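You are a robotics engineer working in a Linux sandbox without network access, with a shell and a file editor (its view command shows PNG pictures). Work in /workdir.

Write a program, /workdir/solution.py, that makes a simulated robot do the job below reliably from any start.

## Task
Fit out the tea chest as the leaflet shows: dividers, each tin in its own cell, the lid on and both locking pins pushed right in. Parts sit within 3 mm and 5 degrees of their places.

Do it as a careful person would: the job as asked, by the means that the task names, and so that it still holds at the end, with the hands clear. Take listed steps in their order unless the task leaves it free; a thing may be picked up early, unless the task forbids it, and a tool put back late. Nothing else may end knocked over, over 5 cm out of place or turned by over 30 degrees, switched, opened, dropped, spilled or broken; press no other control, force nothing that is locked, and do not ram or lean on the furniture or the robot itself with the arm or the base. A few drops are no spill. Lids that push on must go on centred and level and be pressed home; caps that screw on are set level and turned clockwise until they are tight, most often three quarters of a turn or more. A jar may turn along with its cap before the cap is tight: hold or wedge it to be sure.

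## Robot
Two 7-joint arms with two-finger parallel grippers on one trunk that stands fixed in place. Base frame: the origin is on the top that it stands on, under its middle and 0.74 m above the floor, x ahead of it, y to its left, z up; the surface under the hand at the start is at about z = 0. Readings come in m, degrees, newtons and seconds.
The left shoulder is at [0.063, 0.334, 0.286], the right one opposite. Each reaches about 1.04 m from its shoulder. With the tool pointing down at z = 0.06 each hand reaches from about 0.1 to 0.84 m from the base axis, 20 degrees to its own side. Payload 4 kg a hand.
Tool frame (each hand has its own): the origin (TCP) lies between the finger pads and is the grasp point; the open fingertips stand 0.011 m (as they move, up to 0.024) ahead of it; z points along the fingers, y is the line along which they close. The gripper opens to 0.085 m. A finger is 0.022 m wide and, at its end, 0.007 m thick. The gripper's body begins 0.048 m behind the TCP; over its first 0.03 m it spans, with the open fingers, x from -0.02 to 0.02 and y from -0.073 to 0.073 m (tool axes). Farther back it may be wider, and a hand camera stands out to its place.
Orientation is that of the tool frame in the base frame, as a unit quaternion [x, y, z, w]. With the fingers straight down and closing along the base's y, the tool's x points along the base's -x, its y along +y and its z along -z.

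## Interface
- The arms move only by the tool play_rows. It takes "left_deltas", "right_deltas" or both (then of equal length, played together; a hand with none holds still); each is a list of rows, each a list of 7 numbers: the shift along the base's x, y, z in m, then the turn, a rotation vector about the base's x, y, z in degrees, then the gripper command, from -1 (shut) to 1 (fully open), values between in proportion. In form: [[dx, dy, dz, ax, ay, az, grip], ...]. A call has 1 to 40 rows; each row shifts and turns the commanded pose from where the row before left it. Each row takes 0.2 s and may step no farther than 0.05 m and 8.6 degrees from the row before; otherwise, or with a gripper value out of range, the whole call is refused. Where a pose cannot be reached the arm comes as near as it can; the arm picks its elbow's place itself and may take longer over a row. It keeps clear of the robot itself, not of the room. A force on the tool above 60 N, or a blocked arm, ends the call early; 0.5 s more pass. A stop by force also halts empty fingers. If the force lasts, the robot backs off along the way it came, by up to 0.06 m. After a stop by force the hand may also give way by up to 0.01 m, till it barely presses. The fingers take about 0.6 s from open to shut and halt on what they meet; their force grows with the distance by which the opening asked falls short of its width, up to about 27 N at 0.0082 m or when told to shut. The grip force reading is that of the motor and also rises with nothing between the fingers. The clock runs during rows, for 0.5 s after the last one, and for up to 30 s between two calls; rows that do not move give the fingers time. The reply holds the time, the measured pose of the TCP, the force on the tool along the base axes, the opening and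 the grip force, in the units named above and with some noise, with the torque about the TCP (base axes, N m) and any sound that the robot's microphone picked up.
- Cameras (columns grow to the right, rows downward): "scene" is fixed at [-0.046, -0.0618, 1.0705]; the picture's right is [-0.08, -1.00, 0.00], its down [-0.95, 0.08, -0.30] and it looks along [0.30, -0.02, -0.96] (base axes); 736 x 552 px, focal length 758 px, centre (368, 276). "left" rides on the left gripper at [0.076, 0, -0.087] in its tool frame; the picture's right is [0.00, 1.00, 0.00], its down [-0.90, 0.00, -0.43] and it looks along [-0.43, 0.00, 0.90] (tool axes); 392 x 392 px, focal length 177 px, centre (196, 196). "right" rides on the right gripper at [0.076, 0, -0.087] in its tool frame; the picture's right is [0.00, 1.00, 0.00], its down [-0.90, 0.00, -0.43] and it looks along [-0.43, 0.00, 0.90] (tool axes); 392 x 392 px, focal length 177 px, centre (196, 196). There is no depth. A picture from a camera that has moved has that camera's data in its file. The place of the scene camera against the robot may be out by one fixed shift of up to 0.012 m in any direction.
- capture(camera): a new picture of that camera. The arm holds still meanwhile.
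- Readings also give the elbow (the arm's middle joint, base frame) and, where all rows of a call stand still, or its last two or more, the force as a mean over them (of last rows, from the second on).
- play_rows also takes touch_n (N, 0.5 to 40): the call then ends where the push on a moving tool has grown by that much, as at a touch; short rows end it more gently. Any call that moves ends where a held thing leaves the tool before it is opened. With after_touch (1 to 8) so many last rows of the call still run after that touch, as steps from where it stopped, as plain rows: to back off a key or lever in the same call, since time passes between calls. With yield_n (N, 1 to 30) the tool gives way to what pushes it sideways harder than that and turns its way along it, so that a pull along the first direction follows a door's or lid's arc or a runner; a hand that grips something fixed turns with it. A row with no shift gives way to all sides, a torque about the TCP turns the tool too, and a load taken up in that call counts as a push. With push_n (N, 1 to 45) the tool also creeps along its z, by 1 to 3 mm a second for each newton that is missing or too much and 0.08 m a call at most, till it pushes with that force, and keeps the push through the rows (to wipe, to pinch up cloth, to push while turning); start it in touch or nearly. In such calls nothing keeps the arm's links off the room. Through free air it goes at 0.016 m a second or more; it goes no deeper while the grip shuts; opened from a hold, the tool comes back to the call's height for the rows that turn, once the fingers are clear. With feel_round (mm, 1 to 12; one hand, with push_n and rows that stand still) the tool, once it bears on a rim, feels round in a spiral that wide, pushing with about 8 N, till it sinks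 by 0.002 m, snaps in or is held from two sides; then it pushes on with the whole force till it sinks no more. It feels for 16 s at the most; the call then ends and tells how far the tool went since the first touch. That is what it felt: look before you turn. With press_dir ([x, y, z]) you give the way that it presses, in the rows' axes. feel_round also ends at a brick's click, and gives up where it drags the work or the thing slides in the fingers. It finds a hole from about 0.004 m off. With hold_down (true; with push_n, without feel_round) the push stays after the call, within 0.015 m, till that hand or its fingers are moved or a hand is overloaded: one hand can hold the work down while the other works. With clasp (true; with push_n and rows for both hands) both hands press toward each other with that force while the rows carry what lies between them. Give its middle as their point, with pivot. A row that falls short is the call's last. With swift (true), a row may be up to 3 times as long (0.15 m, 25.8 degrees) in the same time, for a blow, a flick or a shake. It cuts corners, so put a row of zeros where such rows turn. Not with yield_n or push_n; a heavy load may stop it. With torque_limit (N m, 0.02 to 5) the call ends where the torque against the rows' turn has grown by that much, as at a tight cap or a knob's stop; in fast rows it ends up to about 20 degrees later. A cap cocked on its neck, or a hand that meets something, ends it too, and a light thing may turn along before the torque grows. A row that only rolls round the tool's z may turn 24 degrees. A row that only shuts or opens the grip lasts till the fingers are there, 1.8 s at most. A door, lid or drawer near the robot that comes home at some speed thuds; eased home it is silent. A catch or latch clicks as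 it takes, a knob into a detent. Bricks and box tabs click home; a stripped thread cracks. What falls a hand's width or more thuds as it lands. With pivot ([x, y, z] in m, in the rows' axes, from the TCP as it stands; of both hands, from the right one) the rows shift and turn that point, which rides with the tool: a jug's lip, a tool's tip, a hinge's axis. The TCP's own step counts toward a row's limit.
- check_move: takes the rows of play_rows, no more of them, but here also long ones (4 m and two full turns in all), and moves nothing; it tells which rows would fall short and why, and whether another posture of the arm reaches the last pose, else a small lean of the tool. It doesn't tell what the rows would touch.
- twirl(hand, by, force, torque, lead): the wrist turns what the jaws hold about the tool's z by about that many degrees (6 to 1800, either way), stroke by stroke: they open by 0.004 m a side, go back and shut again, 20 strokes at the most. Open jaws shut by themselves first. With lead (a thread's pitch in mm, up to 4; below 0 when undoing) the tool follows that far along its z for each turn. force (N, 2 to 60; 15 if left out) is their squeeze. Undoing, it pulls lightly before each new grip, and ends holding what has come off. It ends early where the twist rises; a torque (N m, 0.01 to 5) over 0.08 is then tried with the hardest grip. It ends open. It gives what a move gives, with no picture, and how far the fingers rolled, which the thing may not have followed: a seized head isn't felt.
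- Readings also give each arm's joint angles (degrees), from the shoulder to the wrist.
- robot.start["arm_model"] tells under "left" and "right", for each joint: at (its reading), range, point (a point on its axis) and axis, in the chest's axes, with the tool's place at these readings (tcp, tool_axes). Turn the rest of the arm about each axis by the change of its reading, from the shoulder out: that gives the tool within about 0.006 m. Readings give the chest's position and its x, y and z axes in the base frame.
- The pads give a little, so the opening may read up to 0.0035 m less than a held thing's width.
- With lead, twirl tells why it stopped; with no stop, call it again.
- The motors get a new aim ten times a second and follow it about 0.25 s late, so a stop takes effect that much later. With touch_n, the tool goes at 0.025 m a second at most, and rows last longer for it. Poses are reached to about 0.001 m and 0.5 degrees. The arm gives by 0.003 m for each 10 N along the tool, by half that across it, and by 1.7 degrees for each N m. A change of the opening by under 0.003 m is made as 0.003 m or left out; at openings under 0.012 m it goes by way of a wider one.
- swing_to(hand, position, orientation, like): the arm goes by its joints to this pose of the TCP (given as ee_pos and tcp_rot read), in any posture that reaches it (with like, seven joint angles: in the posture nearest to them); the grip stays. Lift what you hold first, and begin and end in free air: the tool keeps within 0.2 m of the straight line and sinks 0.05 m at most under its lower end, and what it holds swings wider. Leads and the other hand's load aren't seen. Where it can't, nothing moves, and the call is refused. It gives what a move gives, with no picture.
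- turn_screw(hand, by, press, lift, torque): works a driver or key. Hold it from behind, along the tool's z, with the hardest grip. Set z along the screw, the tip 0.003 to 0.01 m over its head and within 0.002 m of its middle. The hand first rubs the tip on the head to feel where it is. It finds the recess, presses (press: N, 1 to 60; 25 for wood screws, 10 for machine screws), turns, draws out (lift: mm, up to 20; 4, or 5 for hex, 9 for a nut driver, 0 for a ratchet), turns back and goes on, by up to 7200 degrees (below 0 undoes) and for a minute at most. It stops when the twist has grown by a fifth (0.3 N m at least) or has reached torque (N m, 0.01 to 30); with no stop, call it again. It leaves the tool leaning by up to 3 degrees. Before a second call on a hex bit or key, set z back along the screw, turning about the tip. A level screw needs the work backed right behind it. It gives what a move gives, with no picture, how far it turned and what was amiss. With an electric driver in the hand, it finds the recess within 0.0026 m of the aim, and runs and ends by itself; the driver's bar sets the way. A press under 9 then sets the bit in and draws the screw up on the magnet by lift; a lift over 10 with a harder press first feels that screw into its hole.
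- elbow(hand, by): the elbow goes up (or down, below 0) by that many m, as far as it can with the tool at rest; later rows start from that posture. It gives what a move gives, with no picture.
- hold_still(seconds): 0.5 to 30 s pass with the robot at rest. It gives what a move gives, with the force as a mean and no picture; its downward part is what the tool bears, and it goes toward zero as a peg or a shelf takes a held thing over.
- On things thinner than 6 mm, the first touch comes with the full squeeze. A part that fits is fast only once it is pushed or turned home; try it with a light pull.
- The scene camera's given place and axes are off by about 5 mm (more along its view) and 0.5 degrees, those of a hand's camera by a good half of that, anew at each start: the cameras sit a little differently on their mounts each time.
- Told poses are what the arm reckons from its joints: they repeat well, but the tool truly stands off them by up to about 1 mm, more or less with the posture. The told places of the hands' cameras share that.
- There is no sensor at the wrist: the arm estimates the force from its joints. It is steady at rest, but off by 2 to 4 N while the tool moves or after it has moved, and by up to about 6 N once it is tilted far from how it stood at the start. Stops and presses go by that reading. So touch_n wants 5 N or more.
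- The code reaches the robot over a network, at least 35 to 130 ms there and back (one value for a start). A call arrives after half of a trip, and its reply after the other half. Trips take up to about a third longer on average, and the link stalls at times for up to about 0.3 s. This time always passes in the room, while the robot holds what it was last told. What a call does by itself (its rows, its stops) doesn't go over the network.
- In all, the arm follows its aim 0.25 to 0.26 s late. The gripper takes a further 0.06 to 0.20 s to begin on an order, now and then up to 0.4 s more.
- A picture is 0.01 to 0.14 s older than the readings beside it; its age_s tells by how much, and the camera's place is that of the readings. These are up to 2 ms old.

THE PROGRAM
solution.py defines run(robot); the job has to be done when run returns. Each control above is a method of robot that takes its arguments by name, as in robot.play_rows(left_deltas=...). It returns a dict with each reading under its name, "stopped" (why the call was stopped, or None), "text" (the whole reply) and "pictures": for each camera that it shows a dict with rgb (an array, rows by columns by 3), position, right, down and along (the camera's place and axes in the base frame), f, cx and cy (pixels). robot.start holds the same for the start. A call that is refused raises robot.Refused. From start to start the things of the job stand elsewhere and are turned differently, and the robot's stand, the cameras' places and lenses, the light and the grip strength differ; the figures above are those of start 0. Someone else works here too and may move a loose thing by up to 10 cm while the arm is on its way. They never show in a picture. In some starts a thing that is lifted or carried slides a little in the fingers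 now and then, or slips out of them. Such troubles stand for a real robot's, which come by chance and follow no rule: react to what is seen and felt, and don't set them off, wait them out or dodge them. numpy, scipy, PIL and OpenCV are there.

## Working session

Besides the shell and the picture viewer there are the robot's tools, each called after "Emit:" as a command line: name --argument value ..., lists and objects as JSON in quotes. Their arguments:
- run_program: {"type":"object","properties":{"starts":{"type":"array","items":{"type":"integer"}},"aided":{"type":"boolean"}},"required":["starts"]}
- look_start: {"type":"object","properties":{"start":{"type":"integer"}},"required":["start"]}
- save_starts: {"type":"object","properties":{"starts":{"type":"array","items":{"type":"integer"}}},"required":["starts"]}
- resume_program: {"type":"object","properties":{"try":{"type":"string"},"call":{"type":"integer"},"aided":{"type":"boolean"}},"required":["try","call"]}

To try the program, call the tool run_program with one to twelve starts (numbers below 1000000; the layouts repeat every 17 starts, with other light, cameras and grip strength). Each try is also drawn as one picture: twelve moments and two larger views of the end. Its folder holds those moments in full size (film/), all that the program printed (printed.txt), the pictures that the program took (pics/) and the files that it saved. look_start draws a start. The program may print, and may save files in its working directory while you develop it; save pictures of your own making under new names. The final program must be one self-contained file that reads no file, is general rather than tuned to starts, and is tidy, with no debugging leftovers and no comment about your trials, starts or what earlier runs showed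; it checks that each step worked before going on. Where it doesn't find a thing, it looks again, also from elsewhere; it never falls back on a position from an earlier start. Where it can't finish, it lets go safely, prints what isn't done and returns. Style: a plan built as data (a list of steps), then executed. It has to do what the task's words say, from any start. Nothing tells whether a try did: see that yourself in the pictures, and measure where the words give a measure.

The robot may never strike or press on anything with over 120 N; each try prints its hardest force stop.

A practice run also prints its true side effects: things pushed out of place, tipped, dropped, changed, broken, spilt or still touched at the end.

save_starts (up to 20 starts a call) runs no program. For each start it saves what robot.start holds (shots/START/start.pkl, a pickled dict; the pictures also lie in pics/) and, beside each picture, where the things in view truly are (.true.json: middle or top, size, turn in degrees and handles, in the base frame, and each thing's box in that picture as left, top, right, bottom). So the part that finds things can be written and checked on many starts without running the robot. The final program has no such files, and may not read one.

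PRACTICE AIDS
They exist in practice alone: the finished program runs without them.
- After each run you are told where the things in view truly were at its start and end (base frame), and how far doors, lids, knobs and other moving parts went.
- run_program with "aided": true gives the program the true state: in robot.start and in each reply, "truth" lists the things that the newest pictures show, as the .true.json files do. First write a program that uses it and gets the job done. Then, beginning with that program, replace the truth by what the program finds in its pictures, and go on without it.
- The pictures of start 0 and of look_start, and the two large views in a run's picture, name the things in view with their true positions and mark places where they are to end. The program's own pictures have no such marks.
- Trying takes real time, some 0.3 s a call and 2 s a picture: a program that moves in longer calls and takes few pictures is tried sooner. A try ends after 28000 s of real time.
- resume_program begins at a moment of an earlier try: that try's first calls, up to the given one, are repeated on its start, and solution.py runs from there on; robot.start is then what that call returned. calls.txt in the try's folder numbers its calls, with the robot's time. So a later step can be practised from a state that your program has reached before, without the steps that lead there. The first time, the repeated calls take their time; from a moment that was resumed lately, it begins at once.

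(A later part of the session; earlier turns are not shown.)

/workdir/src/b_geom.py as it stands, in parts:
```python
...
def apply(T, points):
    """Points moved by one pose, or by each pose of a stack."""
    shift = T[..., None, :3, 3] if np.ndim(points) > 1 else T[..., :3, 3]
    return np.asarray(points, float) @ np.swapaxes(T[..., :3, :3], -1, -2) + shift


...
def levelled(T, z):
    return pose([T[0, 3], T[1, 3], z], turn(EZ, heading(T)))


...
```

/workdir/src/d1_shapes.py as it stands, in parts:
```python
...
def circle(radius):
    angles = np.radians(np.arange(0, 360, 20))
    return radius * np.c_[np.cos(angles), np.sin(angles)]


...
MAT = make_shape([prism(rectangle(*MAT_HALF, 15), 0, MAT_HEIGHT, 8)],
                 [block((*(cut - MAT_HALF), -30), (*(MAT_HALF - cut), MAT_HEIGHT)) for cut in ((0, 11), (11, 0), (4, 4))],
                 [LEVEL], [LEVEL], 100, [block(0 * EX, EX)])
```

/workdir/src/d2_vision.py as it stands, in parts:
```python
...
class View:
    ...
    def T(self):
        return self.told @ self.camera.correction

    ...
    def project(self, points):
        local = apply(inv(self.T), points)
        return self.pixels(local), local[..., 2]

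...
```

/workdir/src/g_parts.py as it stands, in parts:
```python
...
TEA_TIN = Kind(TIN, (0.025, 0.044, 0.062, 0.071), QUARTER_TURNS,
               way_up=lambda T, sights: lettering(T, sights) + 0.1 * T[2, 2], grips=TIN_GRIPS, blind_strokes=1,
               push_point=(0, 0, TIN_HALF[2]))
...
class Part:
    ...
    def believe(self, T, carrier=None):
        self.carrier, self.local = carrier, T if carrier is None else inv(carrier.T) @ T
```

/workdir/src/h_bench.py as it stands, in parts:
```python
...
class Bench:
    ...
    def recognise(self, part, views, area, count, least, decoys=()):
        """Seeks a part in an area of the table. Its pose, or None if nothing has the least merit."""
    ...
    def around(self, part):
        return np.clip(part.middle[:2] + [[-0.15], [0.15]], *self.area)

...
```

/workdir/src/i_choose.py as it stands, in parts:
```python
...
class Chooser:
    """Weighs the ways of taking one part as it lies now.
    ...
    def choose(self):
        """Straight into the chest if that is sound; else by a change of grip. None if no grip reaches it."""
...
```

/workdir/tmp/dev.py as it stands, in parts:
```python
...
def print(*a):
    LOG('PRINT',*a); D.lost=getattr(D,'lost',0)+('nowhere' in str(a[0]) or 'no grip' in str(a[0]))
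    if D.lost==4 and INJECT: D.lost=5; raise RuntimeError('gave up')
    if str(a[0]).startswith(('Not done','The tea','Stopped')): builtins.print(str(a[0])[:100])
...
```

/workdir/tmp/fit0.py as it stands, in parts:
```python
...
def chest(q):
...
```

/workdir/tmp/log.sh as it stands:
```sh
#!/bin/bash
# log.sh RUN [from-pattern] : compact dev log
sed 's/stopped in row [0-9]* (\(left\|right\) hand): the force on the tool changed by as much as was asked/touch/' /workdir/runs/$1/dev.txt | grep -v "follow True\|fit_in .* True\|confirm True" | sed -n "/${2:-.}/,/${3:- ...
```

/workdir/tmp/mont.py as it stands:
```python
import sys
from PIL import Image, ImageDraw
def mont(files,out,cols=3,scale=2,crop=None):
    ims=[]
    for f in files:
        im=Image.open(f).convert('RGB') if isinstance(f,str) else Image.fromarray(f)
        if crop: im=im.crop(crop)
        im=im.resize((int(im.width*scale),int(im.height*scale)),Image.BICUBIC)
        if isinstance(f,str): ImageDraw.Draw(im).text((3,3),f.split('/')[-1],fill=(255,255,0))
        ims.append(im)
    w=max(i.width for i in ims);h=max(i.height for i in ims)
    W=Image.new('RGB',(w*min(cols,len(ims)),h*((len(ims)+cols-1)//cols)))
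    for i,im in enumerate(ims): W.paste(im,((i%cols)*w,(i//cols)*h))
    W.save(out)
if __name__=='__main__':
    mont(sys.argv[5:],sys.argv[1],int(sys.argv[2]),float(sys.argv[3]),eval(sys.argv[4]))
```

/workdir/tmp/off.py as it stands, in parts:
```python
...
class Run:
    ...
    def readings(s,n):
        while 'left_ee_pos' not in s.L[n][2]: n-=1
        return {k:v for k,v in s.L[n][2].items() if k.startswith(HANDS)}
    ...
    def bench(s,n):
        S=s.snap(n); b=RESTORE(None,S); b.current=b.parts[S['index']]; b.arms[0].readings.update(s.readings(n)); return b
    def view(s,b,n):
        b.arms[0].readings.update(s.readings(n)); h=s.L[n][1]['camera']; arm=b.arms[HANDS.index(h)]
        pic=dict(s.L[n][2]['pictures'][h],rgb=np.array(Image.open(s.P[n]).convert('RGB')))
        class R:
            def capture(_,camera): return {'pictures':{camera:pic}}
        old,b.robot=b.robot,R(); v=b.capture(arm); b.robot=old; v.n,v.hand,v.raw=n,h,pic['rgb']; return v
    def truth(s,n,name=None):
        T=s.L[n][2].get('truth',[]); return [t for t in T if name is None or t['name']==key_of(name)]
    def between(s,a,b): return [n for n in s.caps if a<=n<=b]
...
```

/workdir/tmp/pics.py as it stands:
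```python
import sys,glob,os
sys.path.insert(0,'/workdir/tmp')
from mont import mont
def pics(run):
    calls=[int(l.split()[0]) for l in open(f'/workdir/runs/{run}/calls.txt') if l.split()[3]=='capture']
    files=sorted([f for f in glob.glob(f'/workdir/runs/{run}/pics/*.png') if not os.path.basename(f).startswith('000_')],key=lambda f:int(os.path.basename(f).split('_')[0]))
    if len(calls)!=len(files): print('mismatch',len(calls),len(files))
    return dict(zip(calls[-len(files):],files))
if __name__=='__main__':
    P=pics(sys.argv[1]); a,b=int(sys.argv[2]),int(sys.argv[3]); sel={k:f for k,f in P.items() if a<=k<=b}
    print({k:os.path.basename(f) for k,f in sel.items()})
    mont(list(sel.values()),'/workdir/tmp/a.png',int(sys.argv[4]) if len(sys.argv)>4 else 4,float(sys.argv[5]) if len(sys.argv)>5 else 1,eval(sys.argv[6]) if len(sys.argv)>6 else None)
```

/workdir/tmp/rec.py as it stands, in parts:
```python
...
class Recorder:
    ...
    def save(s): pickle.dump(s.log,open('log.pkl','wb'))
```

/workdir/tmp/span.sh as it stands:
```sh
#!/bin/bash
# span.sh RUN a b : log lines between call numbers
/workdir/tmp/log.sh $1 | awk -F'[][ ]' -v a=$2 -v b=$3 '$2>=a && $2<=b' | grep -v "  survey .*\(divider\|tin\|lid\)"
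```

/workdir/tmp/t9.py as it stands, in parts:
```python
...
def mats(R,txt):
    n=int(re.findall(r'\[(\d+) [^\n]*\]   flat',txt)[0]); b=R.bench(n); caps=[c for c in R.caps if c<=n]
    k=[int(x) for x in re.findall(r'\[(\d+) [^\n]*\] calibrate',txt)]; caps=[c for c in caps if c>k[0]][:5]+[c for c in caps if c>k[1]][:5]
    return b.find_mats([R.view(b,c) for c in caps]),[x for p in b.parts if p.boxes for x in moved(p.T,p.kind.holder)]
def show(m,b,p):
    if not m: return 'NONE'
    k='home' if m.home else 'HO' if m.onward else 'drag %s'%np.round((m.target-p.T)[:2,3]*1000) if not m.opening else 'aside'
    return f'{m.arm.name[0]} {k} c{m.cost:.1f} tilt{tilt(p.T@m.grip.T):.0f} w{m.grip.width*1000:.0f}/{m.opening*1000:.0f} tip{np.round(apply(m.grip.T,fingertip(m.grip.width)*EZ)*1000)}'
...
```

```bash
cd /workdir; for r in 39 42 44 45 49 50 51 54; do echo == $r; W=190 tmp/log.sh 018_start$r | grep -A3 "===== .* pin" | grep -v "^--" | grep -v "chest moved"; done
```

```text
== 39
[314 656s c65] ===== left pin
[320 669s c67] locate [ 441.9 -121.8   18.8] y-88.3 t0.0 2 views merit 0.53 | truth d=[-0.   1.2 -0.2] y-88.0 t0
[320 669s c67] choose right cost 0.9 tilts 0/0 w12 open19 drop0 home=True [334.3 221.1  48.6] y89.9 t0.0 
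[327 686s c67]    stop: touch [ 442.5 -135.5   40.1] F [-1.8, -0.8, -2.0] touch 6
[376 775s c71] ===== right pin
[382 784s c72] locate [439.8 -67.   18.8] y92.8 t0.0 2 views merit 0.52 | truth d=[-0.2  0.  -0.2] y92.0 t0
[382 784s c72] choose left cost 0.9 tilts 0/0 w12 open19 drop0 home=True [333.3  30.1  48.6] y-90.2 t0.0 
[391 803s c72]    stop: touch [439.7 -53.1  40.1] F [-1.8, 1.0, 0.9] touch 6
== 42
[629 1378s c135] ===== left pin
[635 1390s c136] locate [ 352.1 -341.6   18.8] y-91.6 t0.0 2 views merit 0.46 | truth d=[ 0.1  0.4 -0.2] y-92.0 t0
[635 1390s c141] choose right cost 3.3 tilts 0/0 w12 open19 drop0 home=False [331.3 179.   13.5] y-46.6 t0.0 
[643 1414s c142]    stop: touch [ 353.2 -342.5   40.3] F [0.5, -0.5, 1.9] touch 6
[804 1764s c177] ===== right pin
[829 1811s c199]   survey red tin [ 363.4 -399.7   40.3] y33.2 t0.0
[829 1811s c199]   survey yellow tin [ 220.4 -490.8   40.4] y91.4 t0.0
[829 1811s c199]   survey blue tin [202.9 127.6  40.3] y83.0 t0.0
== 44
[412 890s c99] ===== left pin
[418 902s c100] locate [ 457.  -123.1   18.8] y-91.9 t0.0 2 views merit 0.53 | truth d=[-0.1  0.9 -0.2] y-92.0 t0
[418 902s c100] choose right cost 0.9 tilts 0/0 w12 open19 drop0 home=True [332.9 219.9  48.6] y90.2 t0.0 
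[425 919s c100]    stop: touch [ 455.8 -137.    40.1] F [-0.8, -1.3, 0.2] touch 6
[498 1063s c111] ===== right pin
[503 1070s c112] locate [458.8 -68.2  18.8] y87.9 t0.0 2 views merit 0.39 | truth d=[-1.1 -0.2 -0.2] y88.0 t0
[503 1070s c112] choose left cost 0.9 tilts 0/0 w12 open19 drop0 home=True [333.5  29.5  48.6] y-89.8 t0.0 
[506 1076s c112] REFUSED swing_to it found no way there; nothing moved
== 45
[248 524s c49] ===== left pin
[253 535s c50] locate [ 430.  -222.    18.8] y-90.6 t0.0 2 views merit 0.49 | truth d=[ 0.   1.  -0.2] y-90.0 t0
[253 535s c50] choose right cost 0.9 tilts 0/0 w12 open19 drop0 home=True [334.4 120.9  48.6] y89.9 t0.0 
[260 550s c51]    stop: touch [ 430.5 -235.2   40. ] F [-1.6, 0.6, 2.4] touch 6
[568 1379s c263] ===== right pin
[574 1390s c264] locate [ 521.8 -361.2   15. ] y33.9 t90.0 2 views merit 0.25 | truth d=[  15.8 -303.2    8. ] y-4.0 t5
[574 1390s c270] choose right cost 8.6 tilts 25/30 w12 open19 drop0 home=False [112.5  54.5  12.3] y-135.0 t35.0 
[582 1414s c270]    stop: stopped in row 2 (right hand): the force on the tool passed its limit at 60 N (the readings are from after the [ 507.8 -350.    43.4] F [-2.1, 1.1, 3.3] touch 7
== 49
[309 620s c51] ===== left pin
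[313 626s c51] locate [ 405.3 -331.4   18.8] y93.7 t0.0 2 views merit 0.33 | truth d=[ 0.2 -0.4 -0.2] y94.0 t0
[313 626s c54] choose right cost 1.6 tilts 0/0 w12 open19 drop0 home=False [351.9 147.1  13.5] y0.0 t0.0 
[321 644s c55]    stop: touch [ 405.1 -318.1   39.9] F [1.6, 1.0, 1.9] touch 6
[783 1598s c154] ===== right pin
[789 1608s c155] locate [ 409.1 -385.8   18.8] y-86.4 t0.0 2 views merit 0.42 | truth d=[ 0.2  1.2 -0.2] y-86.0 t0
[789 1608s c155] choose right cost 3.1 tilts 10/18 w12 open19 drop0 home=True [ 284.1 -218.3   48.6] y-90.0 t15.0 
[796 1620s c155]    stop: touch [ 410.  -404.2   39.4] F [0.2, -1.0, 1.3] touch 6
== 50
[386 816s c61] ===== left pin
[390 824s c62] locate [ 426.6 -377.9   18.8] y90.7 t0.0 2 views merit 0.42 | truth d=[-0.5 -0.9 -0.2] y91.0 t0
[390 824s c65] choose right cost 1.6 tilts 0/0 w12 open19 drop0 home=False [384.3 112.2  13.5] y0.0 t0.0 
[397 839s c66]    stop: touch [ 426.4 -364.1   40.2] F [0.3, -1.0, 3.1] touch 6
[785 1703s c177] ===== right pin
[791 1719s c178] locate [ 426.9 -433.3   14.8] y-88.9 t0.0 2 views merit 0.43 | truth d=[-1.  -0.3 -4.2] y-89.0 t0
[791 1719s c184] choose right cost 4.2 tilts 12/12 w27 open34 drop0 home=False [384.3 112.2  13.5] y1.1 t0.0 
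[798 1738s c184]    stop: touch [ 432.7 -434.1   33.6] F [-0.4, 0.3, 3.1] touch 6
== 51
[477 990s c72] ===== left pin
[482 998s c73] locate [ 403.1 -331.3   18.8] y90.5 t0.0 2 views merit 0.45 | truth d=[ 0.1 -0.3 -0.2] y91.0 t0
[482 998s c73] choose right cost 0.9 tilts 0/0 w12 open19 drop0 home=True [283.5 -32.1  48.6] y89.8 t0.0 
[490 1013s c74]    stop: touch [ 402.2 -317.9   39.8] F [1.2, -0.8, 1.0] touch 6
[536 1095s c77] ===== right pin
[541 1104s c78] locate [ 403.4 -386.6   18.8] y-88.2 t0.0 2 views merit 0.53 | truth d=[-0.5  0.4 -0.2] y-89.0 t0
[541 1104s c78] choose right cost 3.1 tilts 10/18 w12 open19 drop0 home=True [ 283.6 -219.3   48.6] y-90.0 t15.0 
[545 1110s c78] RECOVER Setback('it is no longer where it was')
== 54
[329 667s c58] ===== left pin
[334 675s c59] locate [ 460.9 -397.4   18.8] y88.8 t0.0 2 views merit 0.51 | truth d=[-0.1  0.6 -0.2] y89.0 t0
[334 675s c59] choose right cost 0.9 tilts 0/0 w12 open19 drop0 home=True [334.6 -80.9  48.6] y90.0 t0.0 
[342 692s c59]    stop: touch [ 461.  -384.3   40.4] F [-0.3, -1.6, 1.3] touch 6
[495 1018s c88] ===== right pin
[500 1029s c89] locate [ 458.6 -453.1   14.8] y-90.9 t0.0 2 views merit 0.42 | truth d=[-0.4 -0.1 -4.2] y-91.0 t0
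[500 1029s c94] choose right cost 4.0 tilts 12/12 w27 open34 drop0 home=False [369.2 171.7  13.5] y134.1 t0.0 
[507 1048s c95]    stop: touch [ 464.  -454.3   33.8] F [0.7, 0.4, 2.2] touch 6
```

```bash
cd /workdir; for r in 50 54; do grep "survey .* pin" runs/018_start$r/dev.txt | head -2; done; grep -A2 "===== .* pin" runs/014_start8/dev.txt | cut -c1-170; cat > tmp/v1.py <<'E'
from t10 import *
for run,n in (('018_start42',635),('018_start49',313),('018_start50',390)):
    R=Run(run); b=R.bench(n); p=b.current
    V=[R.view(b,k) for k in [k for k in R.caps if k<=n][-2:]]
    p.believe(b.recognise(p,V,b.around(p),4,.15))
    for a in b.arms: a.readings[a.name+'_joint angles']=a.parked
    print(run,show(Chooser(b,p).choose(),b,p))
    for q in b.parts:
        if q.kind is TEA_TIN: q.believe(b.chest.T@q.place,b.chest)
    print('   tins in',show(Chooser(b,p).choose(),b,p))
E
cd tmp; python3 v1.py
```

```text
[67 122s c28]   survey left pin [ 426.6 -377.4   19. ] y92.1 t0.0
[67 122s c28]   survey right pin [ 427.5 -439.    12. ] y178.5 t90.0
[68 149s c26]   survey left pin [ 461.4 -397.    19. ] y89.2 t0.0
[68 149s c26]   survey right pin [ 459.5 -458.9   12. ] y162.3 t90.0
[660 1351s c96] ===== left pin
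[666 1362s c97] locate [ 352.5 -341.7   17.9] y-92.0 t0.0 2 views merit 0.40 | truth d=[-0.5  0.3 -1.1] y-92.0 t0
[666 1362s c97] choose right cost 2.3 tilts 0/0 w12 open19 drop0 home=True [232.9  17.   48.6] y90.0 t0.0 
--
[697 1419s c99] ===== right pin
[703 1435s c100] locate [ 354.6 -287.    19.4] y88.1 t0.0 2 views merit 0.38 | truth d=[-0.4 -0.   0.4] y88.0 t0
[703 1435s c100] choose left cost 2.0 tilts 0/0 w12 open19 drop0 home=True [ 233.  -169.5   48.6] y-90.2 t0.0 
--
[737 1502s c102] ===== left pin
[742 1512s c103]   shortfall 0.8 [0. 0. 0.] [ 0.  0. -0.] | truth d=[ 0.  -1.1  0.6] y90.0 t7
[742 1512s c103] confirm True
--
[742 1512s c103] ===== right pin
[749 1530s c104]   shortfall 0.4 [ 0. -0.  0.] [0. 0. 0.] | truth d=[0.3 1.4 0.6] y-90.0 t7
[749 1530s c104] confirm True
018_start42 r aside c3.3 tilt0 w12/19 tip[ 1. -0. -5.]
   tins in r home c1.5 tilt0 w12/19 tip[14.  0. -2.]
018_start49 r aside c1.6 tilt0 w12/19 tip[14.  0. -2.]
   tins in r home c0.9 tilt0 w12/19 tip[14.  0. -2.]
018_start50 r aside c1.6 tilt0 w12/19 tip[14.  0. -2.]
   tins in r home c0.9 tilt0 w12/19 tip[14.  0. -2.]
```

```bash
cd /workdir; W=200 tmp/span.sh 018_start45 240 568 | cut -c1-190
```

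```text
[240 515s c49]    stop: touch [333.7  25.7 117.9] F [0.3, -0.7, -3.1] touch 7
[241 516s c49]   stroke True sway 0.0 part-goal [-0.3 -0.7 -0. ] F [-0.3  0.6  5.5] gap 26.0
[248 524s c49]   shortfall 1.7 [0. 0. 0.] [0. 0. 0.] | truth d=[0.2 2.4 0. ] y-90.0 t0
[248 524s c49] ===== left pin
[253 535s c50] locate [ 430.  -222.    18.8] y-90.6 t0.0 2 views merit 0.49 | truth d=[ 0.   1.  -0.2] y-90.0 t0
[253 535s c50] choose right cost 0.9 tilts 0/0 w12 open19 drop0 home=True [334.4 120.9  48.6] y89.9 t0.0 
[260 550s c51]    stop: touch [ 430.5 -235.2   40. ] F [-1.6, 0.6, 2.4] touch 6
[261 551s c51]   felt: tips 17.0 nominal 16.3
[262 552s c51] grasped gap 11.5 held-nominal [-0.2  0.  -0.5] | truth d=[0.  0.9 0.1] y-90.0 t0
[265 560s c51] INJECTED DROP [425.2 -50.8 113.4] y-4.5 t0.2
[266 561s c51]    SOUND ['heard: thud']
[267 562s c51] RECOVER Slipped('it slipped out of the fingers')
[269 565s c51] PRINT left pin: it slipped out of the fingers
[275 573s c52] locate [434.5 -51.1   5.8] y-2.0 t0.0 2 views merit 0.27 | truth d=[-0.5  0.9 -0.2] y-4.0 t3
[275 573s c52] choose left cost 0.8 tilts 0/0 w12 open19 drop0 home=True [333.8 120.9  48.6] y89.8 t0.0 
[282 593s c53] RECOVER Setback('it is no longer where it was')
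[285 597s c53] PRINT left pin: it is no longer where it was
[291 610s c54]   chest moved [-0.2 -1.4] 0.2 2 views
[294 616s c55] locate [505.1 -57.2   5.8] y-4.7 t0.0 3 views merit 0.28 | truth d=[ 0.1  0.7 -0.2] y-4.0 t5
[294 616s c68] choose NONE
[294 616s c79] choose NONE
[294 616s c79] MAKE ROOM
[323 700s c83]   chest moved [ 1.1 -0.7] -0.2 10 views
[323 700s c97]   survey left pin [ 431.1 -167.8   18.8] y89.2 t0.0
[323 700s c97]   survey right pin [505.  -59.2   5.7] y-10.5 t0.0
[323 700s c97]   flat ['[353.9 310.4 -10.5] y0.1', '[ 335.  -242.3  -10.6] y179.5']
[323 700s c106] choose NONE
[330 741s c107] locate [ 430.6 -166.9   18.8] y89.5 t0.0 3 views merit 0.43 | truth d=[-0.4  1.1 -0.2] y90.0 t0
[340 773s c110]    stop: touch [ 430.8 -153.1   39.9] F [-1.0, 0.7, 0.3] touch 6
[341 774s c110]   felt: tips 17.1 nominal 16.4
[342 776s c110] grasped gap 11.5 held-nominal [-0.3  0.  -0.7] | truth d=[-0.1  1.  -0.1] y90.0 t1
[345 784s c111] INJECTED DROP [480.1 104.7 116.5] y40.1 t0.3
[346 785s c111]    SOUND ['heard: thud']
[347 786s c111] RECOVER Slipped('it slipped out of the fingers')
[349 789s c111] PRINT left pin: it slipped out of the fingers
[355 807s c112] locate [505.1 -57.    5.8] y-4.4 t0.0 2 views merit 0.35 | truth d=[ 0.1  1.  -0.2] y-4.0 t5
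[355 807s c125] choose NONE
[355 807s c137] choose NONE
[355 807s c137] MAKE ROOM
[355 807s c138] REFUSED swing_to it found no way there; nothing moved
[381 883s c155]   survey left pin [479.7 104.1   5.9] y38.5 t0.0
[381 883s c155]   survey right pin [514.4 -53.7   5.7] y-141.5 t0.0
[381 883s c155]   flat ['[353.4 310.8 -10.5] y179.9', '[ 335.2 -242.8  -10.6] y-0.5']
[381 883s c165] choose NONE
[389 932s c167] locate [480.2 105.3   5.7] y38.5 t0.0 3 views merit 0.36 | truth d=[-0.  -0.1 -0.3] y39.0 t3
[389 932s c170] PRINT left pin: no grip reaches it
[395 953s c172] locate [505.5 -57.3   5.9] y-6.2 t0.0 2 views merit 0.30 | truth d=[ 0.5  0.6 -0.1] y-4.0 t5
[395 953s c184] choose NONE
[395 953s c196] choose NONE
[395 953s c196] MAKE ROOM
[419 1020s c211]   survey left pin [479.6 106.3   5.9] y36.7 t0.0
[419 1020s c211]   survey right pin [504.1 -56.1   5.7] y-0.7 t0.0
[419 1020s c211]   flat ['[352.9 310.3 -10.5] y0.0', '[ 335.3 -242.7  -10.7] y-0.5']
[419 1020s c219] choose NONE
[455 1119s c241]   survey left pin [479.6 105.1   5.8] y36.8 t0.0
[455 1119s c241]   survey right pin [ 514.4 -455.2    5.8] y-93.3 t0.0
[455 1119s c241]   flat ['[353.8 310.3 -10.5] y0.1', '[ 334.7 -242.2  -10.6] y179.5']
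[469 1163s c244] locate [ 523.7 -366.7   19. ] y90.7 t0.0 2 views merit 0.34 | truth d=[  17.7 -307.7   13. ] y-4.0 t5
[469 1163s c247] PRINT left pin: no grip reaches it
[475 1183s c248] locate [479.5 105.4   5.7] y38.5 t0.0 2 views merit 0.32 | truth d=[-0.7  0.  -0.3] y39.0 t3
[475 1183s c255] choose right cost 4.1 tilts 0/0 w6 open13 drop0 home=False [187.5  84.5   4.5] y173.5 t0.0 
[485 1211s c256]    stop: touch [469.4  96.7  24. ] F [-1.5, 0.7, 1.7] touch 6
[486 1212s c256]   felt: tips 1.2 nominal 2.9
[487 1213s c256] grasped gap 5.6 held-nominal [-0.6  0.   1.8] | truth d=[-0.   1.1 -0.1] y37.0 t0
[492 1229s c257]    stop: touch [200.9  83.1  24.7] F [-1.0, 1.6, 1.4] touch 8
[495 1233s c257] put_down [187.3  84.7   5.5] y173.3 t0.2 | truth d=[-0.7 -0.2 -0.5] y173.0 t0
[503 1254s c258] locate [187.1  85.3   5.8] y173.2 t0.0 2 views merit 0.39 | truth d=[-0.9  0.4 -0.2] y173.0 t0
[503 1254s c258] choose right cost 1.2 tilts 0/0 w12 open19 drop0 home=True [334.3 119.1  48.6] y90.0 t0.0 
[513 1274s c259]    stop: touch [174.   87.1  24.1] F [-1.7, 0.6, 1.0] touch 6
[514 1275s c259]   felt: tips 1.2 nominal 3.2
[515 1276s c259] grasped gap 11.5 held-nominal [0.3 0.  2.7] | truth d=[-0.8  0.4  0.2] y172.0 t0
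[518 1282s c259] INJECTED DROP [227.5 105.2 112.4] y148.3 t0.1
[519 1283s c259]    SOUND ['heard: thud']
[520 1285s c259] RECOVER Slipped('it slipped out of the fingers')
[522 1288s c259] PRINT left pin: it slipped out of the fingers
[529 1303s c260]   chest moved [-0.8  0.3] -0.3 2 views
[533 1311s c261] locate [ 87.4 182.2   5.8] y152.5 t0.0 2 views merit 0.34 | truth d=[ 0.5  0.6 -0.2] y151.0 t14
[533 1311s c261] choose right cost 5.4 tilts 0/0 w12 open19 drop0 home=True [334.  119.3  48.6] y89.7 t0.0 
[544 1340s c262]    stop: touch [ 74.8 189.1  24.2] F [-0.9, 1.1, 1.0] touch 6
[545 1341s c262]   felt: tips 1.0 nominal 3.3
[546 1342s c262] grasped gap 12.0 held-nominal [-0.9  0.   2.8] | truth d=[ 0.6 -0.4  0.3] y152.0 t16
[560 1368s c263]   chest moved [0.9 0.1] 0.3 1 views
[560 1368s c263]   stroke True sway 0.8 part-goal [-0.9 -1.2  0.5] F [-3.4  5.   0.2] gap 12.0
[568 1379s c263]   chest moved [-0.6 -0.5] 0.1 2 views
[568 1379s c263]   shortfall 0.1 [ 0.5 -0.8 -0. ] [ 0.   0.  -0.1] | truth d=[-0.7 -0.9  0.6] y89.0 t18
[568 1379s c263] ===== right pin
```

```bash
cd /workdir; python3 tmp/pics.py 018_start45 569 582 3 1.2
```

```text
{571: '628_right.png', 574: '631_right.png', 580: '637_right.png'}
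```

View /workdir/tmp/a.png

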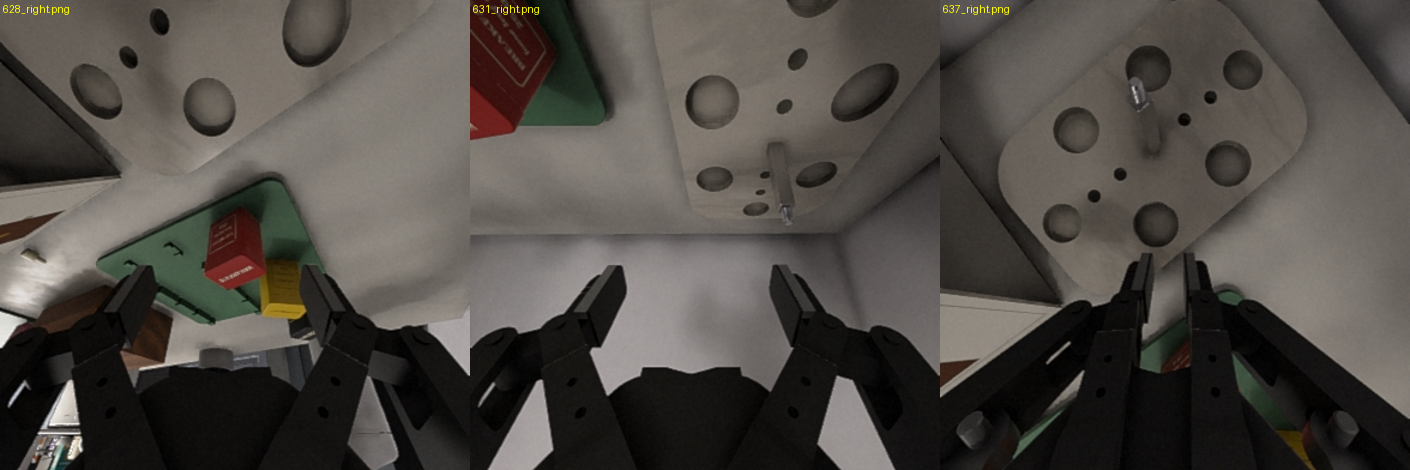

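```bash
cd /workdir; W=170 tmp/span.sh 018_start49 313 450 ; echo; W=170 tmp/span.sh 018_start50 400 560
```

```text
[313 626s c51] locate [ 405.3 -331.4   18.8] y93.7 t0.0 2 views merit 0.33 | truth d=[ 0.2 -0.4 -0.2] y94.0 t0
[313 626s c54] choose right cost 1.6 tilts 0/0 w12 open19 drop0 home=False [351.9 147.1  13.5] y0.0 t0.0 
[321 644s c55]    stop: touch [ 405.1 -318.1   39.9] F [1.6, 1.0, 1.9] touch 6
[322 646s c55]   felt: tips 16.9 nominal 16.2
[323 647s c55] grasped gap 11.5 held-nominal [ 0.5  0.  -0.8] | truth d=[-0.2 -0.3 -0.3] y94.0 t0
[325 650s c55] INJECTED DROP [ 405.8 -331.6  110.5] y93.9 t0.3
[326 652s c55]    SOUND ['heard: thud']
[327 653s c55] RECOVER Slipped('it slipped out of the fingers')
[329 656s c55] PRINT left pin: it slipped out of the fingers
[337 672s c57] locate [ 367.9 -292.4   14.8] y-74.4 t0.0 3 views merit 0.33 | truth d=[-0.8  0.6 -0.2] y-74.0 t179
[337 672s c62] choose left cost 3.4 tilts 0/0 w12 open19 drop0 home=False [141.9  -2.9   4.5] y15.6 t0.0 
[348 700s c63]    stop: touch [ 367.9 -289.7   31.9] F [-1.5, -0.1, 0.0] touch 6
[349 701s c63]   felt: tips 9.1 nominal 9.8
[350 702s c63] grasped gap 11.5 held-nominal [-0.   0.   0.6] | truth d=[-0.2  0.8 -0.3] y-75.0 t180
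[353 709s c63] INJECTED DROP [ 250.  -197.7  124.1] y-30.3 t0.4
[355 712s c63] RECOVER Slipped('it slipped out of the fingers')
[357 715s c63] PRINT left pin: it slipped out of the fingers
[367 741s c65] locate [ 254.2 -201.    89.1] y-29.1 t0.0 3 views merit 0.52 | truth d=[-0.9 -0.5  0.1] y-29.0 t179
[367 741s c68] choose left cost 2.0 tilts 0/0 w12 open19 drop0 home=False [351.9 147.1  13.5] y0.0 t0.0 
[377 766s c69]    stop: touch [ 265.6 -208.2  106.2] F [-0.8, 0.4, 1.3] touch 6
[378 767s c69]   felt: tips 83.4 nominal 86.6
[379 768s c69] grasped gap 11.5 held-nominal [-0.   0.   3.2] | truth d=[-0.2  0.   0.1] y-29.0 t180
[384 780s c69]    stop: touch [365.1 147.1  33.7] F [-0.7, 0.0, 0.5] touch 8
[387 785s c69] put_down [351.7 147.2  15.3] y-0.0 t0.3 | truth d=[-0.3  0.2  0.3] y0.0 t180
[393 793s c70] locate [352.  147.5  14.7] y0.9 t0.0 2 views merit 0.35 | truth d=[-0.   0.5 -0.3] y0.0 t180
[393 793s c73] choose right cost 1.7 tilts 0/0 w12 open19 drop0 home=False [351.9 147.1  13.5] y0.0 t0.0 
[402 822s c74]    stop: touch [365.9 147.5  32.9] F [-0.3, 0.4, 2.9] touch 6
[403 823s c74]   felt: tips 9.7 nominal 12.3
[404 825s c74] grasped gap 11.5 held-nominal [-0.4  0.   2.5] | truth d=[ 0.  -0.6 -0.2] y1.0 t180
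[409 835s c74]    stop: touch [365.  147.6  33.6] F [2.1, 1.0, 1.2] touch 8
[412 839s c74] put_down [351.1 147.5  14.6] y-0.0 t0.2 | truth d=[-0.9 -0.5 -0.4] y0.0 t180
[420 855s c76] locate [350.5 148.3  14.8] y-0.3 t0.0 2 views merit 0.28 | truth d=[-1.5  0.3 -0.2] y0.0 t180
[420 855s c79] choose right cost 1.7 tilts 0/0 w12 open19 drop0 home=False [351.9 147.1  13.5] y0.0 t0.0 
[430 878s c80]    stop: touch [365.2 148.6  32.7] F [1.5, 0.3, 3.4] touch 6
[431 879s c80]   felt: tips 9.9 nominal 12.3
[432 880s c80] grasped gap 11.5 held-nominal [-1.1  0.   2.2] | truth d=[ 0.5 -0.1 -0.2] y-1.0 t179
[437 890s c80]    stop: touch [366.7 147.6  33.7] F [1.6, 2.5, 2.1] touch 8
[440 895s c80] put_down [352.1 147.7  14.5] y0.2 t0.5 | truth d=[ 0.1 -0.3 -0.5] y0.0 t180
[448 910s c82] locate [351.2 148.4  14.8] y-1.0 t0.0 2 views merit 0.39 | truth d=[-0.8  0.3 -0.2] y0.0 t180
[448 910s c85] choose right cost 1.7 tilts 0/0 w12 open19 drop0 home=False [351.9 147.1  13.5] y0.0 t0.0 

[402 848s c66]    stop: stopped (right hand): the held thing left the tool [ 485.7 -217.9  136.4] F [0.2, -0.6, 1.9] touch None
[402 848s c66]    SOUND ['heard: thud']
[402 848s c66] RECOVER Slipped('it slipped out of the fingers')
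[404 852s c66] PRINT left pin: it slipped out of the fingers
[412 866s c68]   chest moved [-0.7  1.1] 0.1 3 views
[412 866s c68] locate [ 451.1 -259.4    5.9] y-133.9 t0.0 3 views merit 0.27 | truth d=[ 0.4 -0.1 -0.1] y-134.0 t117
[412 866s c73] choose right cost 3.5 tilts 0/0 w27 open34 drop0 home=False [204.3 -22.8   4.5] y1.1 t0.0 
[420 886s c74]    stop: touch [ 450.3 -260.1   23.1] F [0.0, -1.2, 2.1] touch 6
[421 888s c74]   felt: tips 0.8 nominal 0.9
[423 890s c74] grasped gap 27.2 held-nominal [ 0.   0.3 -0.5] | truth d=[ 0.4 -0.1 -0.2] y-134.0 t118
[426 897s c74] INJECTED DROP [282.  -53.8 111. ] y-32.6 t0.0
[428 900s c74] RECOVER Slipped('it slipped out of the fingers')
[430 904s c74] PRINT left pin: it slipped out of the fingers
[436 911s c75]   chest moved [ 2.4 -3. ] 0.2 2 views
[439 916s c76] locate [235.2 -21.3   5.8] y-34.8 t0.0 3 views merit 0.31 | truth d=[ 0.   0.1 -0.2] y-35.0 t111
[439 916s c79] choose left cost 1.5 tilts 0/0 w12 open19 drop0 home=False [384.3 112.2  13.5] y0.0 t0.0 
[449 940s c80]    stop: touch [246.2 -29.3  32.4] F [-0.5, 1.0, 2.8] touch 6
[449 940s c80] RECOVER Setback('the fingertips did not find what it lies on')
[452 944s c80] PRINT left pin: the fingertips did not find what it lies on
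[459 961s c82] locate [234.5 -20.    5.8] y-35.8 t0.0 2 views merit 0.30 | truth d=[-0.6  1.4 -0.2] y-35.0 t111
[459 961s c84] choose right cost 2.3 tilts 0/0 w12 open19 drop0 home=False [384.3 112.2  13.5] y0.0 t0.0 
[467 984s c85]    stop: touch [246.6 -27.7  33.1] F [0.1, -0.5, 2.7] touch 6
[467 984s c85] RECOVER Setback('the fingertips did not find what it lies on')
[470 989s c85] PRINT left pin: the fingertips did not find what it lies on
[476 1000s c86] locate [234.9 -21.1   5.8] y-35.5 t0.0 2 views merit 0.30 | truth d=[-0.2  0.3 -0.2] y-35.0 t111
[476 1000s c89] choose left cost 3.2 tilts 0/0 w12 open19 drop0 home=False [204.3 -22.8   4.5] y-45.0 t0.0 
[485 1022s c90]    stop: touch [247.  -29.2  32.6] F [-0.6, 0.4, 2.0] touch 6
[485 1022s c90] RECOVER Setback('the fingertips did not find what it lies on')
[488 1026s c90] PRINT left pin: the fingertips did not find what it lies on
[495 1042s c91] locate [234.8 -20.3   5.9] y-36.2 t0.0 2 views merit 0.34 | truth d=[-0.4  1.1 -0.1] y-35.0 t111
[495 1042s c94] choose right cost 4.0 tilts 0/0 w12 open19 drop0 home=False [204.3 -22.8   4.5] y-45.0 t0.0 
[503 1065s c95]    stop: touch [245.9 -28.8  32.9] F [-0.4, -1.3, 2.2] touch 6
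[503 1065s c95] RECOVER Setback('the fingertips did not find what it lies on')
[506 1070s c95] PRINT left pin: the fingertips did not find what it lies on
[512 1081s c96] locate [235.1 -21.3   5.8] y-34.9 t0.0 2 views merit 0.35 | truth d=[-0.1  0.1 -0.2] y-35.0 t111
[512 1081s c99] choose left cost 5.0 tilts 0/0 w12 open19 drop0 home=False [204.3 -22.8   4.5] y-45.0 t0.0 
[523 1105s c100]    stop: touch [246.2 -29.5  32.6] F [-0.9, 0.2, 2.4] touch 6
[523 1105s c100] RECOVER Setback('the fingertips did not find what it lies on')
[526 1109s c100] PRINT left pin: the fingertips did not find what it lies on
[533 1126s c101] locate [234.6 -20.3   5.9] y-36.3 t0.0 2 views merit 0.32 | truth d=[-0.6  1.1 -0.1] y-35.0 t111
[533 1126s c105] choose right cost 5.8 tilts 0/0 w12 open19 drop0 home=False [204.3 -22.8   4.5] y-45.0 t0.0 
[541 1149s c105]    stop: touch [246.  -29.2  32.9] F [-1.5, -0.8, 2.6] touch 6
[541 1149s c105] RECOVER Setback('the fingertips did not find what it lies on')
[544 1154s c105] PRINT left pin: the fingertips did not find what it lies on
[550 1166s c106] locate [235.1 -21.3   5.8] y-34.3 t0.0 2 views merit 0.29 | truth d=[-0.1  0.2 -0.2] y-35.0 t111
[550 1166s c110] choose left cost 5.8 tilts 0/0 w12 open19 drop0 home=False [204.3 -22.8   4.5] y0.0 t0.0 
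[559 1195s c111]    stop: touch [245.9 -28.2  32.7] F [-3.3, 0.8, 3.2] touch 6
[559 1195s c111] RECOVER Setback('the fingertips did not find what it lies on')
```

```bash
cd /workdir; grep "flat\|calibrate" runs/018_start50/dev.txt | cut -c1-200; cat > tmp/v2.py <<'E'
from off import *
R=Run('018_start50'); b=R.bench(440); p=b.current
print([ (t['name'],t['centre'],t['yaw'],t.get('size')) for t in R.truth(439) if 'tin' not in t['name'] and 'divider' not in t['name']])
ims=[]
for n in R.between(436,447):
    v=R.view(b,n); im=v.raw.copy(); im=cv2.resize(im,None,fx=3,fy=3,interpolation=cv2.INTER_CUBIC)
    for m in b.mats[::3]:
        T=levelled(m.T,0); uv,z=v.project(apply(T,MAT.edges.points))
        for (u,w),d in zip(uv,z):
            if d>.02 and abs(u)<2000 and abs(w)<2000: cv2.circle(im,(int(u*3+1),int(w*3+1)),1,(255,0,0),-1)
    uv,_=v.project(np.array([.235,-.021,.006])); u,w=np.clip(uv*3,240,1176-240).astype(int); ims.append(im[w-240:w+240,u-240:u+240])
Image.fromarray(np.hstack(ims)).save('a.png')
E
cd tmp; python3 v2.py
```

```text
[28 46s c4] calibrate left [ 0.7  0.3 -3.3] [-0.13, -0.1, -0.15] chest [ 334.3 -174.4    0. ] y0.1 t0.0
[56 104s c8] calibrate right [-1.1 -1.9 -0. ] [0.17, -0.26, -0.4] chest [ 333.9 -175.1    0. ] y0.0 t0.0
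[67 122s c28]   flat ['[377.3 116.5 -10.6] y-1.4', '[ 333.5 -454.9  -10.6] y-179.0']
[('chest lid', [0.333, -0.176, 0.075], -90.0, [0.187, 0.157, 0.069]), ('locking pin', [0.236, -0.022, 0.006], -35.0, [0.027, 0.012, 0.012]), ('locking pin', [0.428, -0.434, 0.019], -89.0, [0.027, 0.012, 0.012])]
```

View /workdir/tmp/a.png

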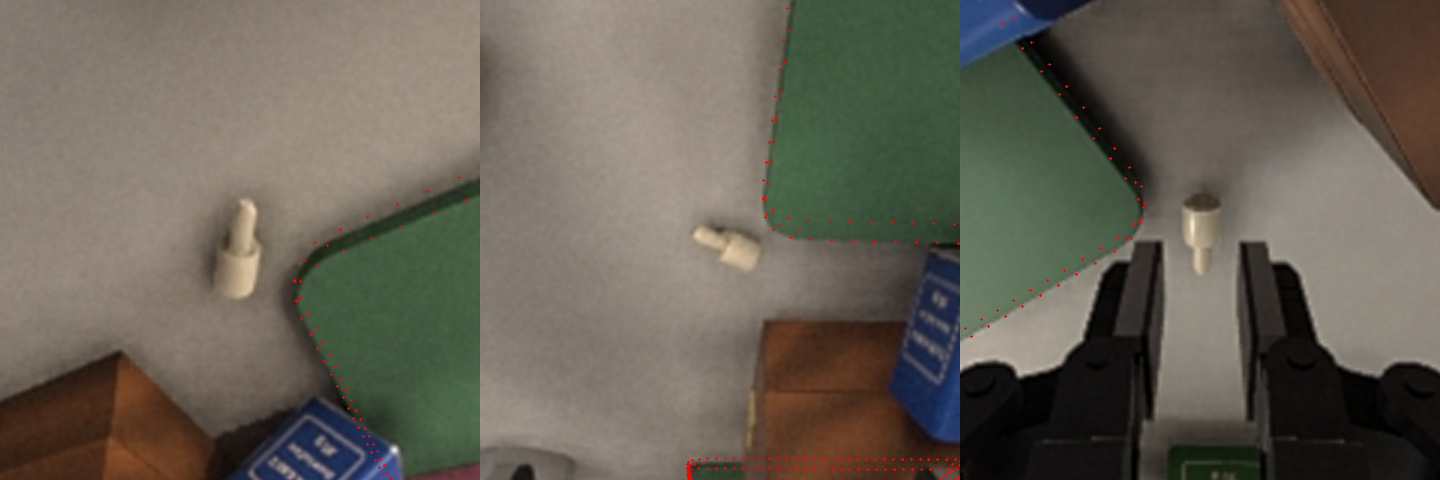

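```bash
cd /workdir; W=170 tmp/span.sh 018_start42 635 900 ; echo; W=170 tmp/span.sh 018_start54 495 720
```

```text
[635 1390s c136] locate [ 352.1 -341.6   18.8] y-91.6 t0.0 2 views merit 0.46 | truth d=[ 0.1  0.4 -0.2] y-92.0 t0
[635 1390s c141] choose right cost 3.3 tilts 0/0 w12 open19 drop0 home=False [331.3 179.   13.5] y-46.6 t0.0 
[643 1414s c142]    stop: touch [ 353.2 -342.5   40.3] F [0.5, -0.5, 1.9] touch 6
[644 1415s c142]   felt: tips 17.2 nominal 13.9
[645 1417s c142] grasped gap 11.5 held-nominal [ 0.1 -0.  -3.3] | truth d=[ 0.3  0.6 -0.1] y-92.0 t0
[649 1424s c142] INJECTED DROP [373.7 127.3 112.9] y-51.4 t0.1
[651 1427s c142] RECOVER Slipped('it slipped out of the fingers')
[653 1430s c142] PRINT left pin: it slipped out of the fingers
[690 1508s c147]   chest moved [2.7 0.1] 0.2 10 views
[690 1508s c169]   survey left pin [ 354.2 -286.2   18.8] y88.8 t0.0
[690 1508s c169]   survey right pin None
[690 1508s c169]   flat ['[254.7 209.4 -10.6] y0.1', '[ 257.1 -359.4  -10.5] y178.2']
[695 1540s c170] locate [ 353.5 -286.    18.8] y90.4 t0.0 2 views merit 0.39 | truth d=[-0.5 -0.  -0.2] y88.0 t0
[695 1540s c170] choose left cost 1.4 tilts 0/0 w12 open19 drop0 home=True [233.2  17.5  48.6] y90.0 t0.0 
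[706 1572s c171]    stop: touch [ 354.7 -272.8   40.6] F [-2.4, 1.4, 2.1] touch 6
[707 1573s c171]   felt: tips 17.3 nominal 16.4
[708 1574s c171] grasped gap 11.5 held-nominal [-0.   0.  -0.4] | truth d=[ 0.4 -0.4  0.7] y88.0 t0
[712 1582s c171] INJECTED DROP [233.6  34.7 110.7] y90.2 t0.2
[713 1584s c171]    SOUND ['heard: thud']
[714 1586s c171] RECOVER Slipped('it slipped out of the fingers')
[716 1588s c171] PRINT left pin: it slipped out of the fingers
[722 1599s c172]   chest moved [-0.3 -0.8] 0.3 2 views
[722 1599s c172] locate [232.   70.5   5.8] y-83.9 t0.0 2 views merit 0.31 | truth d=[ 0.1  0.5 -4.2] y-83.0 t159
[722 1599s c172] choose right cost 1.4 tilts 0/0 w12 open19 drop0 home=True [232.4  16.7  48.6] y90.3 t0.0 
[733 1624s c173]    stop: touch [233.7  56.9  24.5] F [0.9, 1.4, 1.4] touch 6
[734 1625s c173]   felt: tips 1.4 nominal 3.3
[735 1626s c173] grasped gap 11.5 held-nominal [-0.3  0.   2.7] | truth d=[-0.1  0.8 -3.4] y-82.0 t159
[739 1638s c173]   chest moved [-0.1 -0.6] -0.4 1 views
[745 1652s c174]   chest moved [ 0.2 -3.5] 0.1 1 views
[745 1652s c174]   stroke False sway 0.8 part-goal [ 0.4 13.2  0.5] F [0.3 8.  0.5] gap 11.5
[751 1663s c174]   chest moved [ 0.3 -3.8] 0.3 1 views
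[751 1663s c174]   stroke False sway 1.2 part-goal [ 0.9 13.3  1.3] F [0.1 6.1 1. ] gap 11.5
[758 1675s c174]   chest moved [ 0.3 -4.2] -0.3 1 views
[758 1675s c174]   stroke False sway 1.6 part-goal [-1.8 13.5  0.3] F [1.  7.1 0.9] gap 11.5
[759 1676s c174] RECOVER Setback('it does not go in')
[763 1689s c174]    stop: touch [286.8 134.3  34.2] F [1.0, 0.5, 2.6] touch 8
[766 1693s c174] put_down [300.6 134.3  15.4] y180.0 t0.2 | truth d=[-1.4  0.3  0.4] y180.0 t180
[766 1693s c174] PRINT left pin: it does not go in
[772 1705s c176] locate [302.9 133.8  14.8] y-179.9 t0.0 2 views merit 0.35 | truth d=[ 0.9 -0.2 -0.2] y180.0 t180
[772 1705s c176] choose right cost 1.6 tilts 0/0 w12 open19 drop0 home=True [234.    3.2  48.6] y89.8 t0.0 
[781 1723s c176]    stop: touch [289.7 134.7  33.1] F [0.2, 0.7, 2.3] touch 6
[782 1724s c176]   felt: tips 10.2 nominal 12.3
[783 1725s c176] grasped gap 11.5 held-nominal [0.3 0.  2.3] | truth d=[ 1.  -0.2  0.2] y-180.0 t180
[797 1754s c177]   stroke True sway 0.8 part-goal [0.1 0.8 0.4] F [0.5 7.4 0.8] gap 11.5
[804 1764s c177]   shortfall 1.5 [-0.2 -0.1 -0. ] [ 0.   0.  -0.2] | truth d=[-0.2 -1.5  0.6] y90.0 t173
[804 1764s c177] ===== right pin
[829 1811s c199]   survey right pin [ 436.7 -283.8    5.8] y8.7 t0.0
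[829 1811s c199]   flat ['[254.6 209.6 -10.6] y-0.0', '[ 256.6 -359.8  -10.6] y178.2']
[868 1945s c219]   survey right pin None
[868 1945s c219]   flat ['[253.8 209.6 -10.5] y-0.1', '[ 257.1 -359.3  -10.6] y178.0']
[868 1945s c219] PRINT right pin: it is nowhere to be seen
[896 2024s c242]   survey right pin [ 231.7 -510.9    5.9] y-171.7 t0.0
[896 2024s c242]   flat ['[254.2 209.5 -10.6] y-0.2', '[ 256.8 -359.4  -10.6] y-1.7']

[495 1018s c87]   chest moved [0.2 0.8] -0.2 2 views
[495 1018s c88]   shortfall 0.9 [-0.8  0.4 -0. ] [0.  0.  0.2] | truth d=[ 0.6 -1.1  0.6] y90.0 t60
[495 1018s c88] ===== right pin
[500 1029s c89] locate [ 458.6 -453.1   14.8] y-90.9 t0.0 2 views merit 0.42 | truth d=[-0.4 -0.1 -4.2] y-91.0 t0
[500 1029s c94] choose right cost 4.0 tilts 12/12 w27 open34 drop0 home=False [369.2 171.7  13.5] y134.1 t0.0 
[507 1048s c95]    stop: touch [ 464.  -454.3   33.8] F [0.7, 0.4, 2.2] touch 6
[508 1048s c95]   felt: tips 11.0 nominal 14.9
[510 1051s c95] grasped gap 27.3 held-nominal [ 0.  -0.5  4.1] | truth d=[0.7 0.3 0.8] y-91.0 t0
[512 1054s c95] INJECTED DROP [ 459.3 -452.8  115.2] y-90.7 t0.2
[513 1055s c95]    SOUND ['heard: thud']
[514 1057s c95] RECOVER Slipped('it slipped out of the fingers')
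[516 1060s c95] PRINT right pin: it slipped out of the fingers
[551 1136s c114]   survey right pin [ 439.6 -222.    13.9] y90.6 t0.0
[551 1136s c114]   flat ['[354.6 110.  -10.5] y-0.0', '[ 364.5 -470.9  -10.5] y-1.4']
[556 1164s c115] locate [ 440.4 -228.1    5.8] y-74.3 t0.0 2 views merit 0.32 | truth d=[-0.3  0.9 -0.2] y-74.0 t16
[556 1164s c121] choose left cost 4.5 tilts 12/12 w27 open34 drop0 home=False [534.2 156.7   4.5] y-29.3 t0.0 
[565 1190s c122]    stop: touch [ 444.5 -229.1   25.1] F [-0.2, 2.4, -0.6] touch 6
[566 1191s c122]   felt: tips 1.2 nominal 1.0
[568 1193s c122] grasped gap 27.3 held-nominal [ 0.  -0.1 -0.4] | truth d=[-0.1  0.2 -0.1] y-74.0 t16
[573 1206s c122]    stop: stopped in row 5 (left hand): the held thing left the tool [537.1 159.4  42.8] F [-1.8, 0.1, -1.2] touch 10
[573 1206s c122] RECOVER Slipped('it slipped out of the fingers')
[576 1210s c122] PRINT right pin: it slipped out of the fingers
[582 1218s c123] locate [532.2 154.8   5.9] y-23.8 t0.0 2 views merit 0.37 | truth d=[-0.9  0.4 -0.1] y-26.0 t30
[582 1218s c123] choose right cost 5.2 tilts 0/0 w12 open19 drop0 home=True [ 334.3 -268.7   48.6] y-90.1 t0.0 
[592 1244s c124]    stop: touch [544.5 149.8  24.2] F [-0.7, 0.4, 1.0] touch 6
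[593 1245s c124]   felt: tips 1.3 nominal 3.4
[594 1246s c124] grasped gap 11.7 held-nominal [0.2 0.  2.4] | truth d=[-0.3  0.7  0.3] y-26.0 t29
[597 1252s c124] INJECTED DROP [553.8  47.5 157. ] y-40.2 t0.2
[598 1254s c124]    SOUND ['heard: thud']
[599 1255s c124] RECOVER Slipped('it slipped out of the fingers')
[601 1258s c124] PRINT right pin: it slipped out of the fingers
[633 1326s c145]   survey right pin [ 357.8 -610.6    5.9] y178.4 t0.0
[633 1326s c145]   flat ['[354.3 110.5 -10.6] y0.0', '[ 364.4 -471.6  -10.5] y178.7']
[664 1396s c164]   survey right pin [ 417.3 -233.7    5.8] y-95.0 t0.0
[664 1396s c164]   flat ['[353.5 110.2 -10.5] y0.1', '[ 364.1 -471.7  -10.6] y178.8']
[668 1419s c165]   chest moved [-1. -0.] -0.0 2 views
[670 1422s c165]   chest moved [0.1 1.6] -0.0 3 views
[699 1488s c169]   chest moved [ 1.2 -1.1] -0.1 10 views
[699 1488s c183]   survey right pin [ 298.6 -271.3    4.5] y11.7 t0.0
[699 1488s c183]   flat ['[354.6 110.1 -10.5] y-0.0', '[ 363.6 -471.4  -10.6] y-1.3']
[701 1506s c184] PRINT right pin: no two views of it agree
[706 1516s c184]   chest moved [-1.8  0.5] -0.1 2 views
[709 1520s c185]   chest moved [ 2.2 -0.2] -0.1 3 views
```

```bash
cd /workdir; cat > tmp/v3.py <<'E'
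from off import *
for run,a in (('018_start42',650),('018_start54',598)):
    R=Run(run); last=None
    for n in R.caps:
        if n<a: continue
        T=[(np.round(np.array(t['centre'])*1000).astype(int).tolist(),t['yaw'],t['tilt']) for t in R.truth(n,'left pin') if not 45<t['centre'][2]*1000<55]
        if T!=last: print(run,n,T)
        last=T
E
cd tmp; python3 v3.py | cut -c1-150 | head -70
```

```text
018_start42 658 [([354, -285, 19], 88.0, 0), ([449, 140, 6], 19.0, 3)]
018_start42 719 [([232, 69, 10], -83.0, 159), ([449, 140, 6], 19.0, 3)]
018_start42 739 [([232, 36, 115], 90.0, 159), ([449, 140, 6], 19.0, 3)]
018_start42 741 [([449, 140, 6], 19.0, 3)]
018_start42 770 [([301, 134, 15], 180.0, 180), ([449, 140, 6], 19.0, 3)]
018_start42 787 [([234, 23, 111], 90.0, 180), ([449, 140, 6], 19.0, 3)]
018_start42 789 [([449, 140, 6], 19.0, 3)]
018_start54 605 [([558, 43, 6], -41.0, 52)]
```

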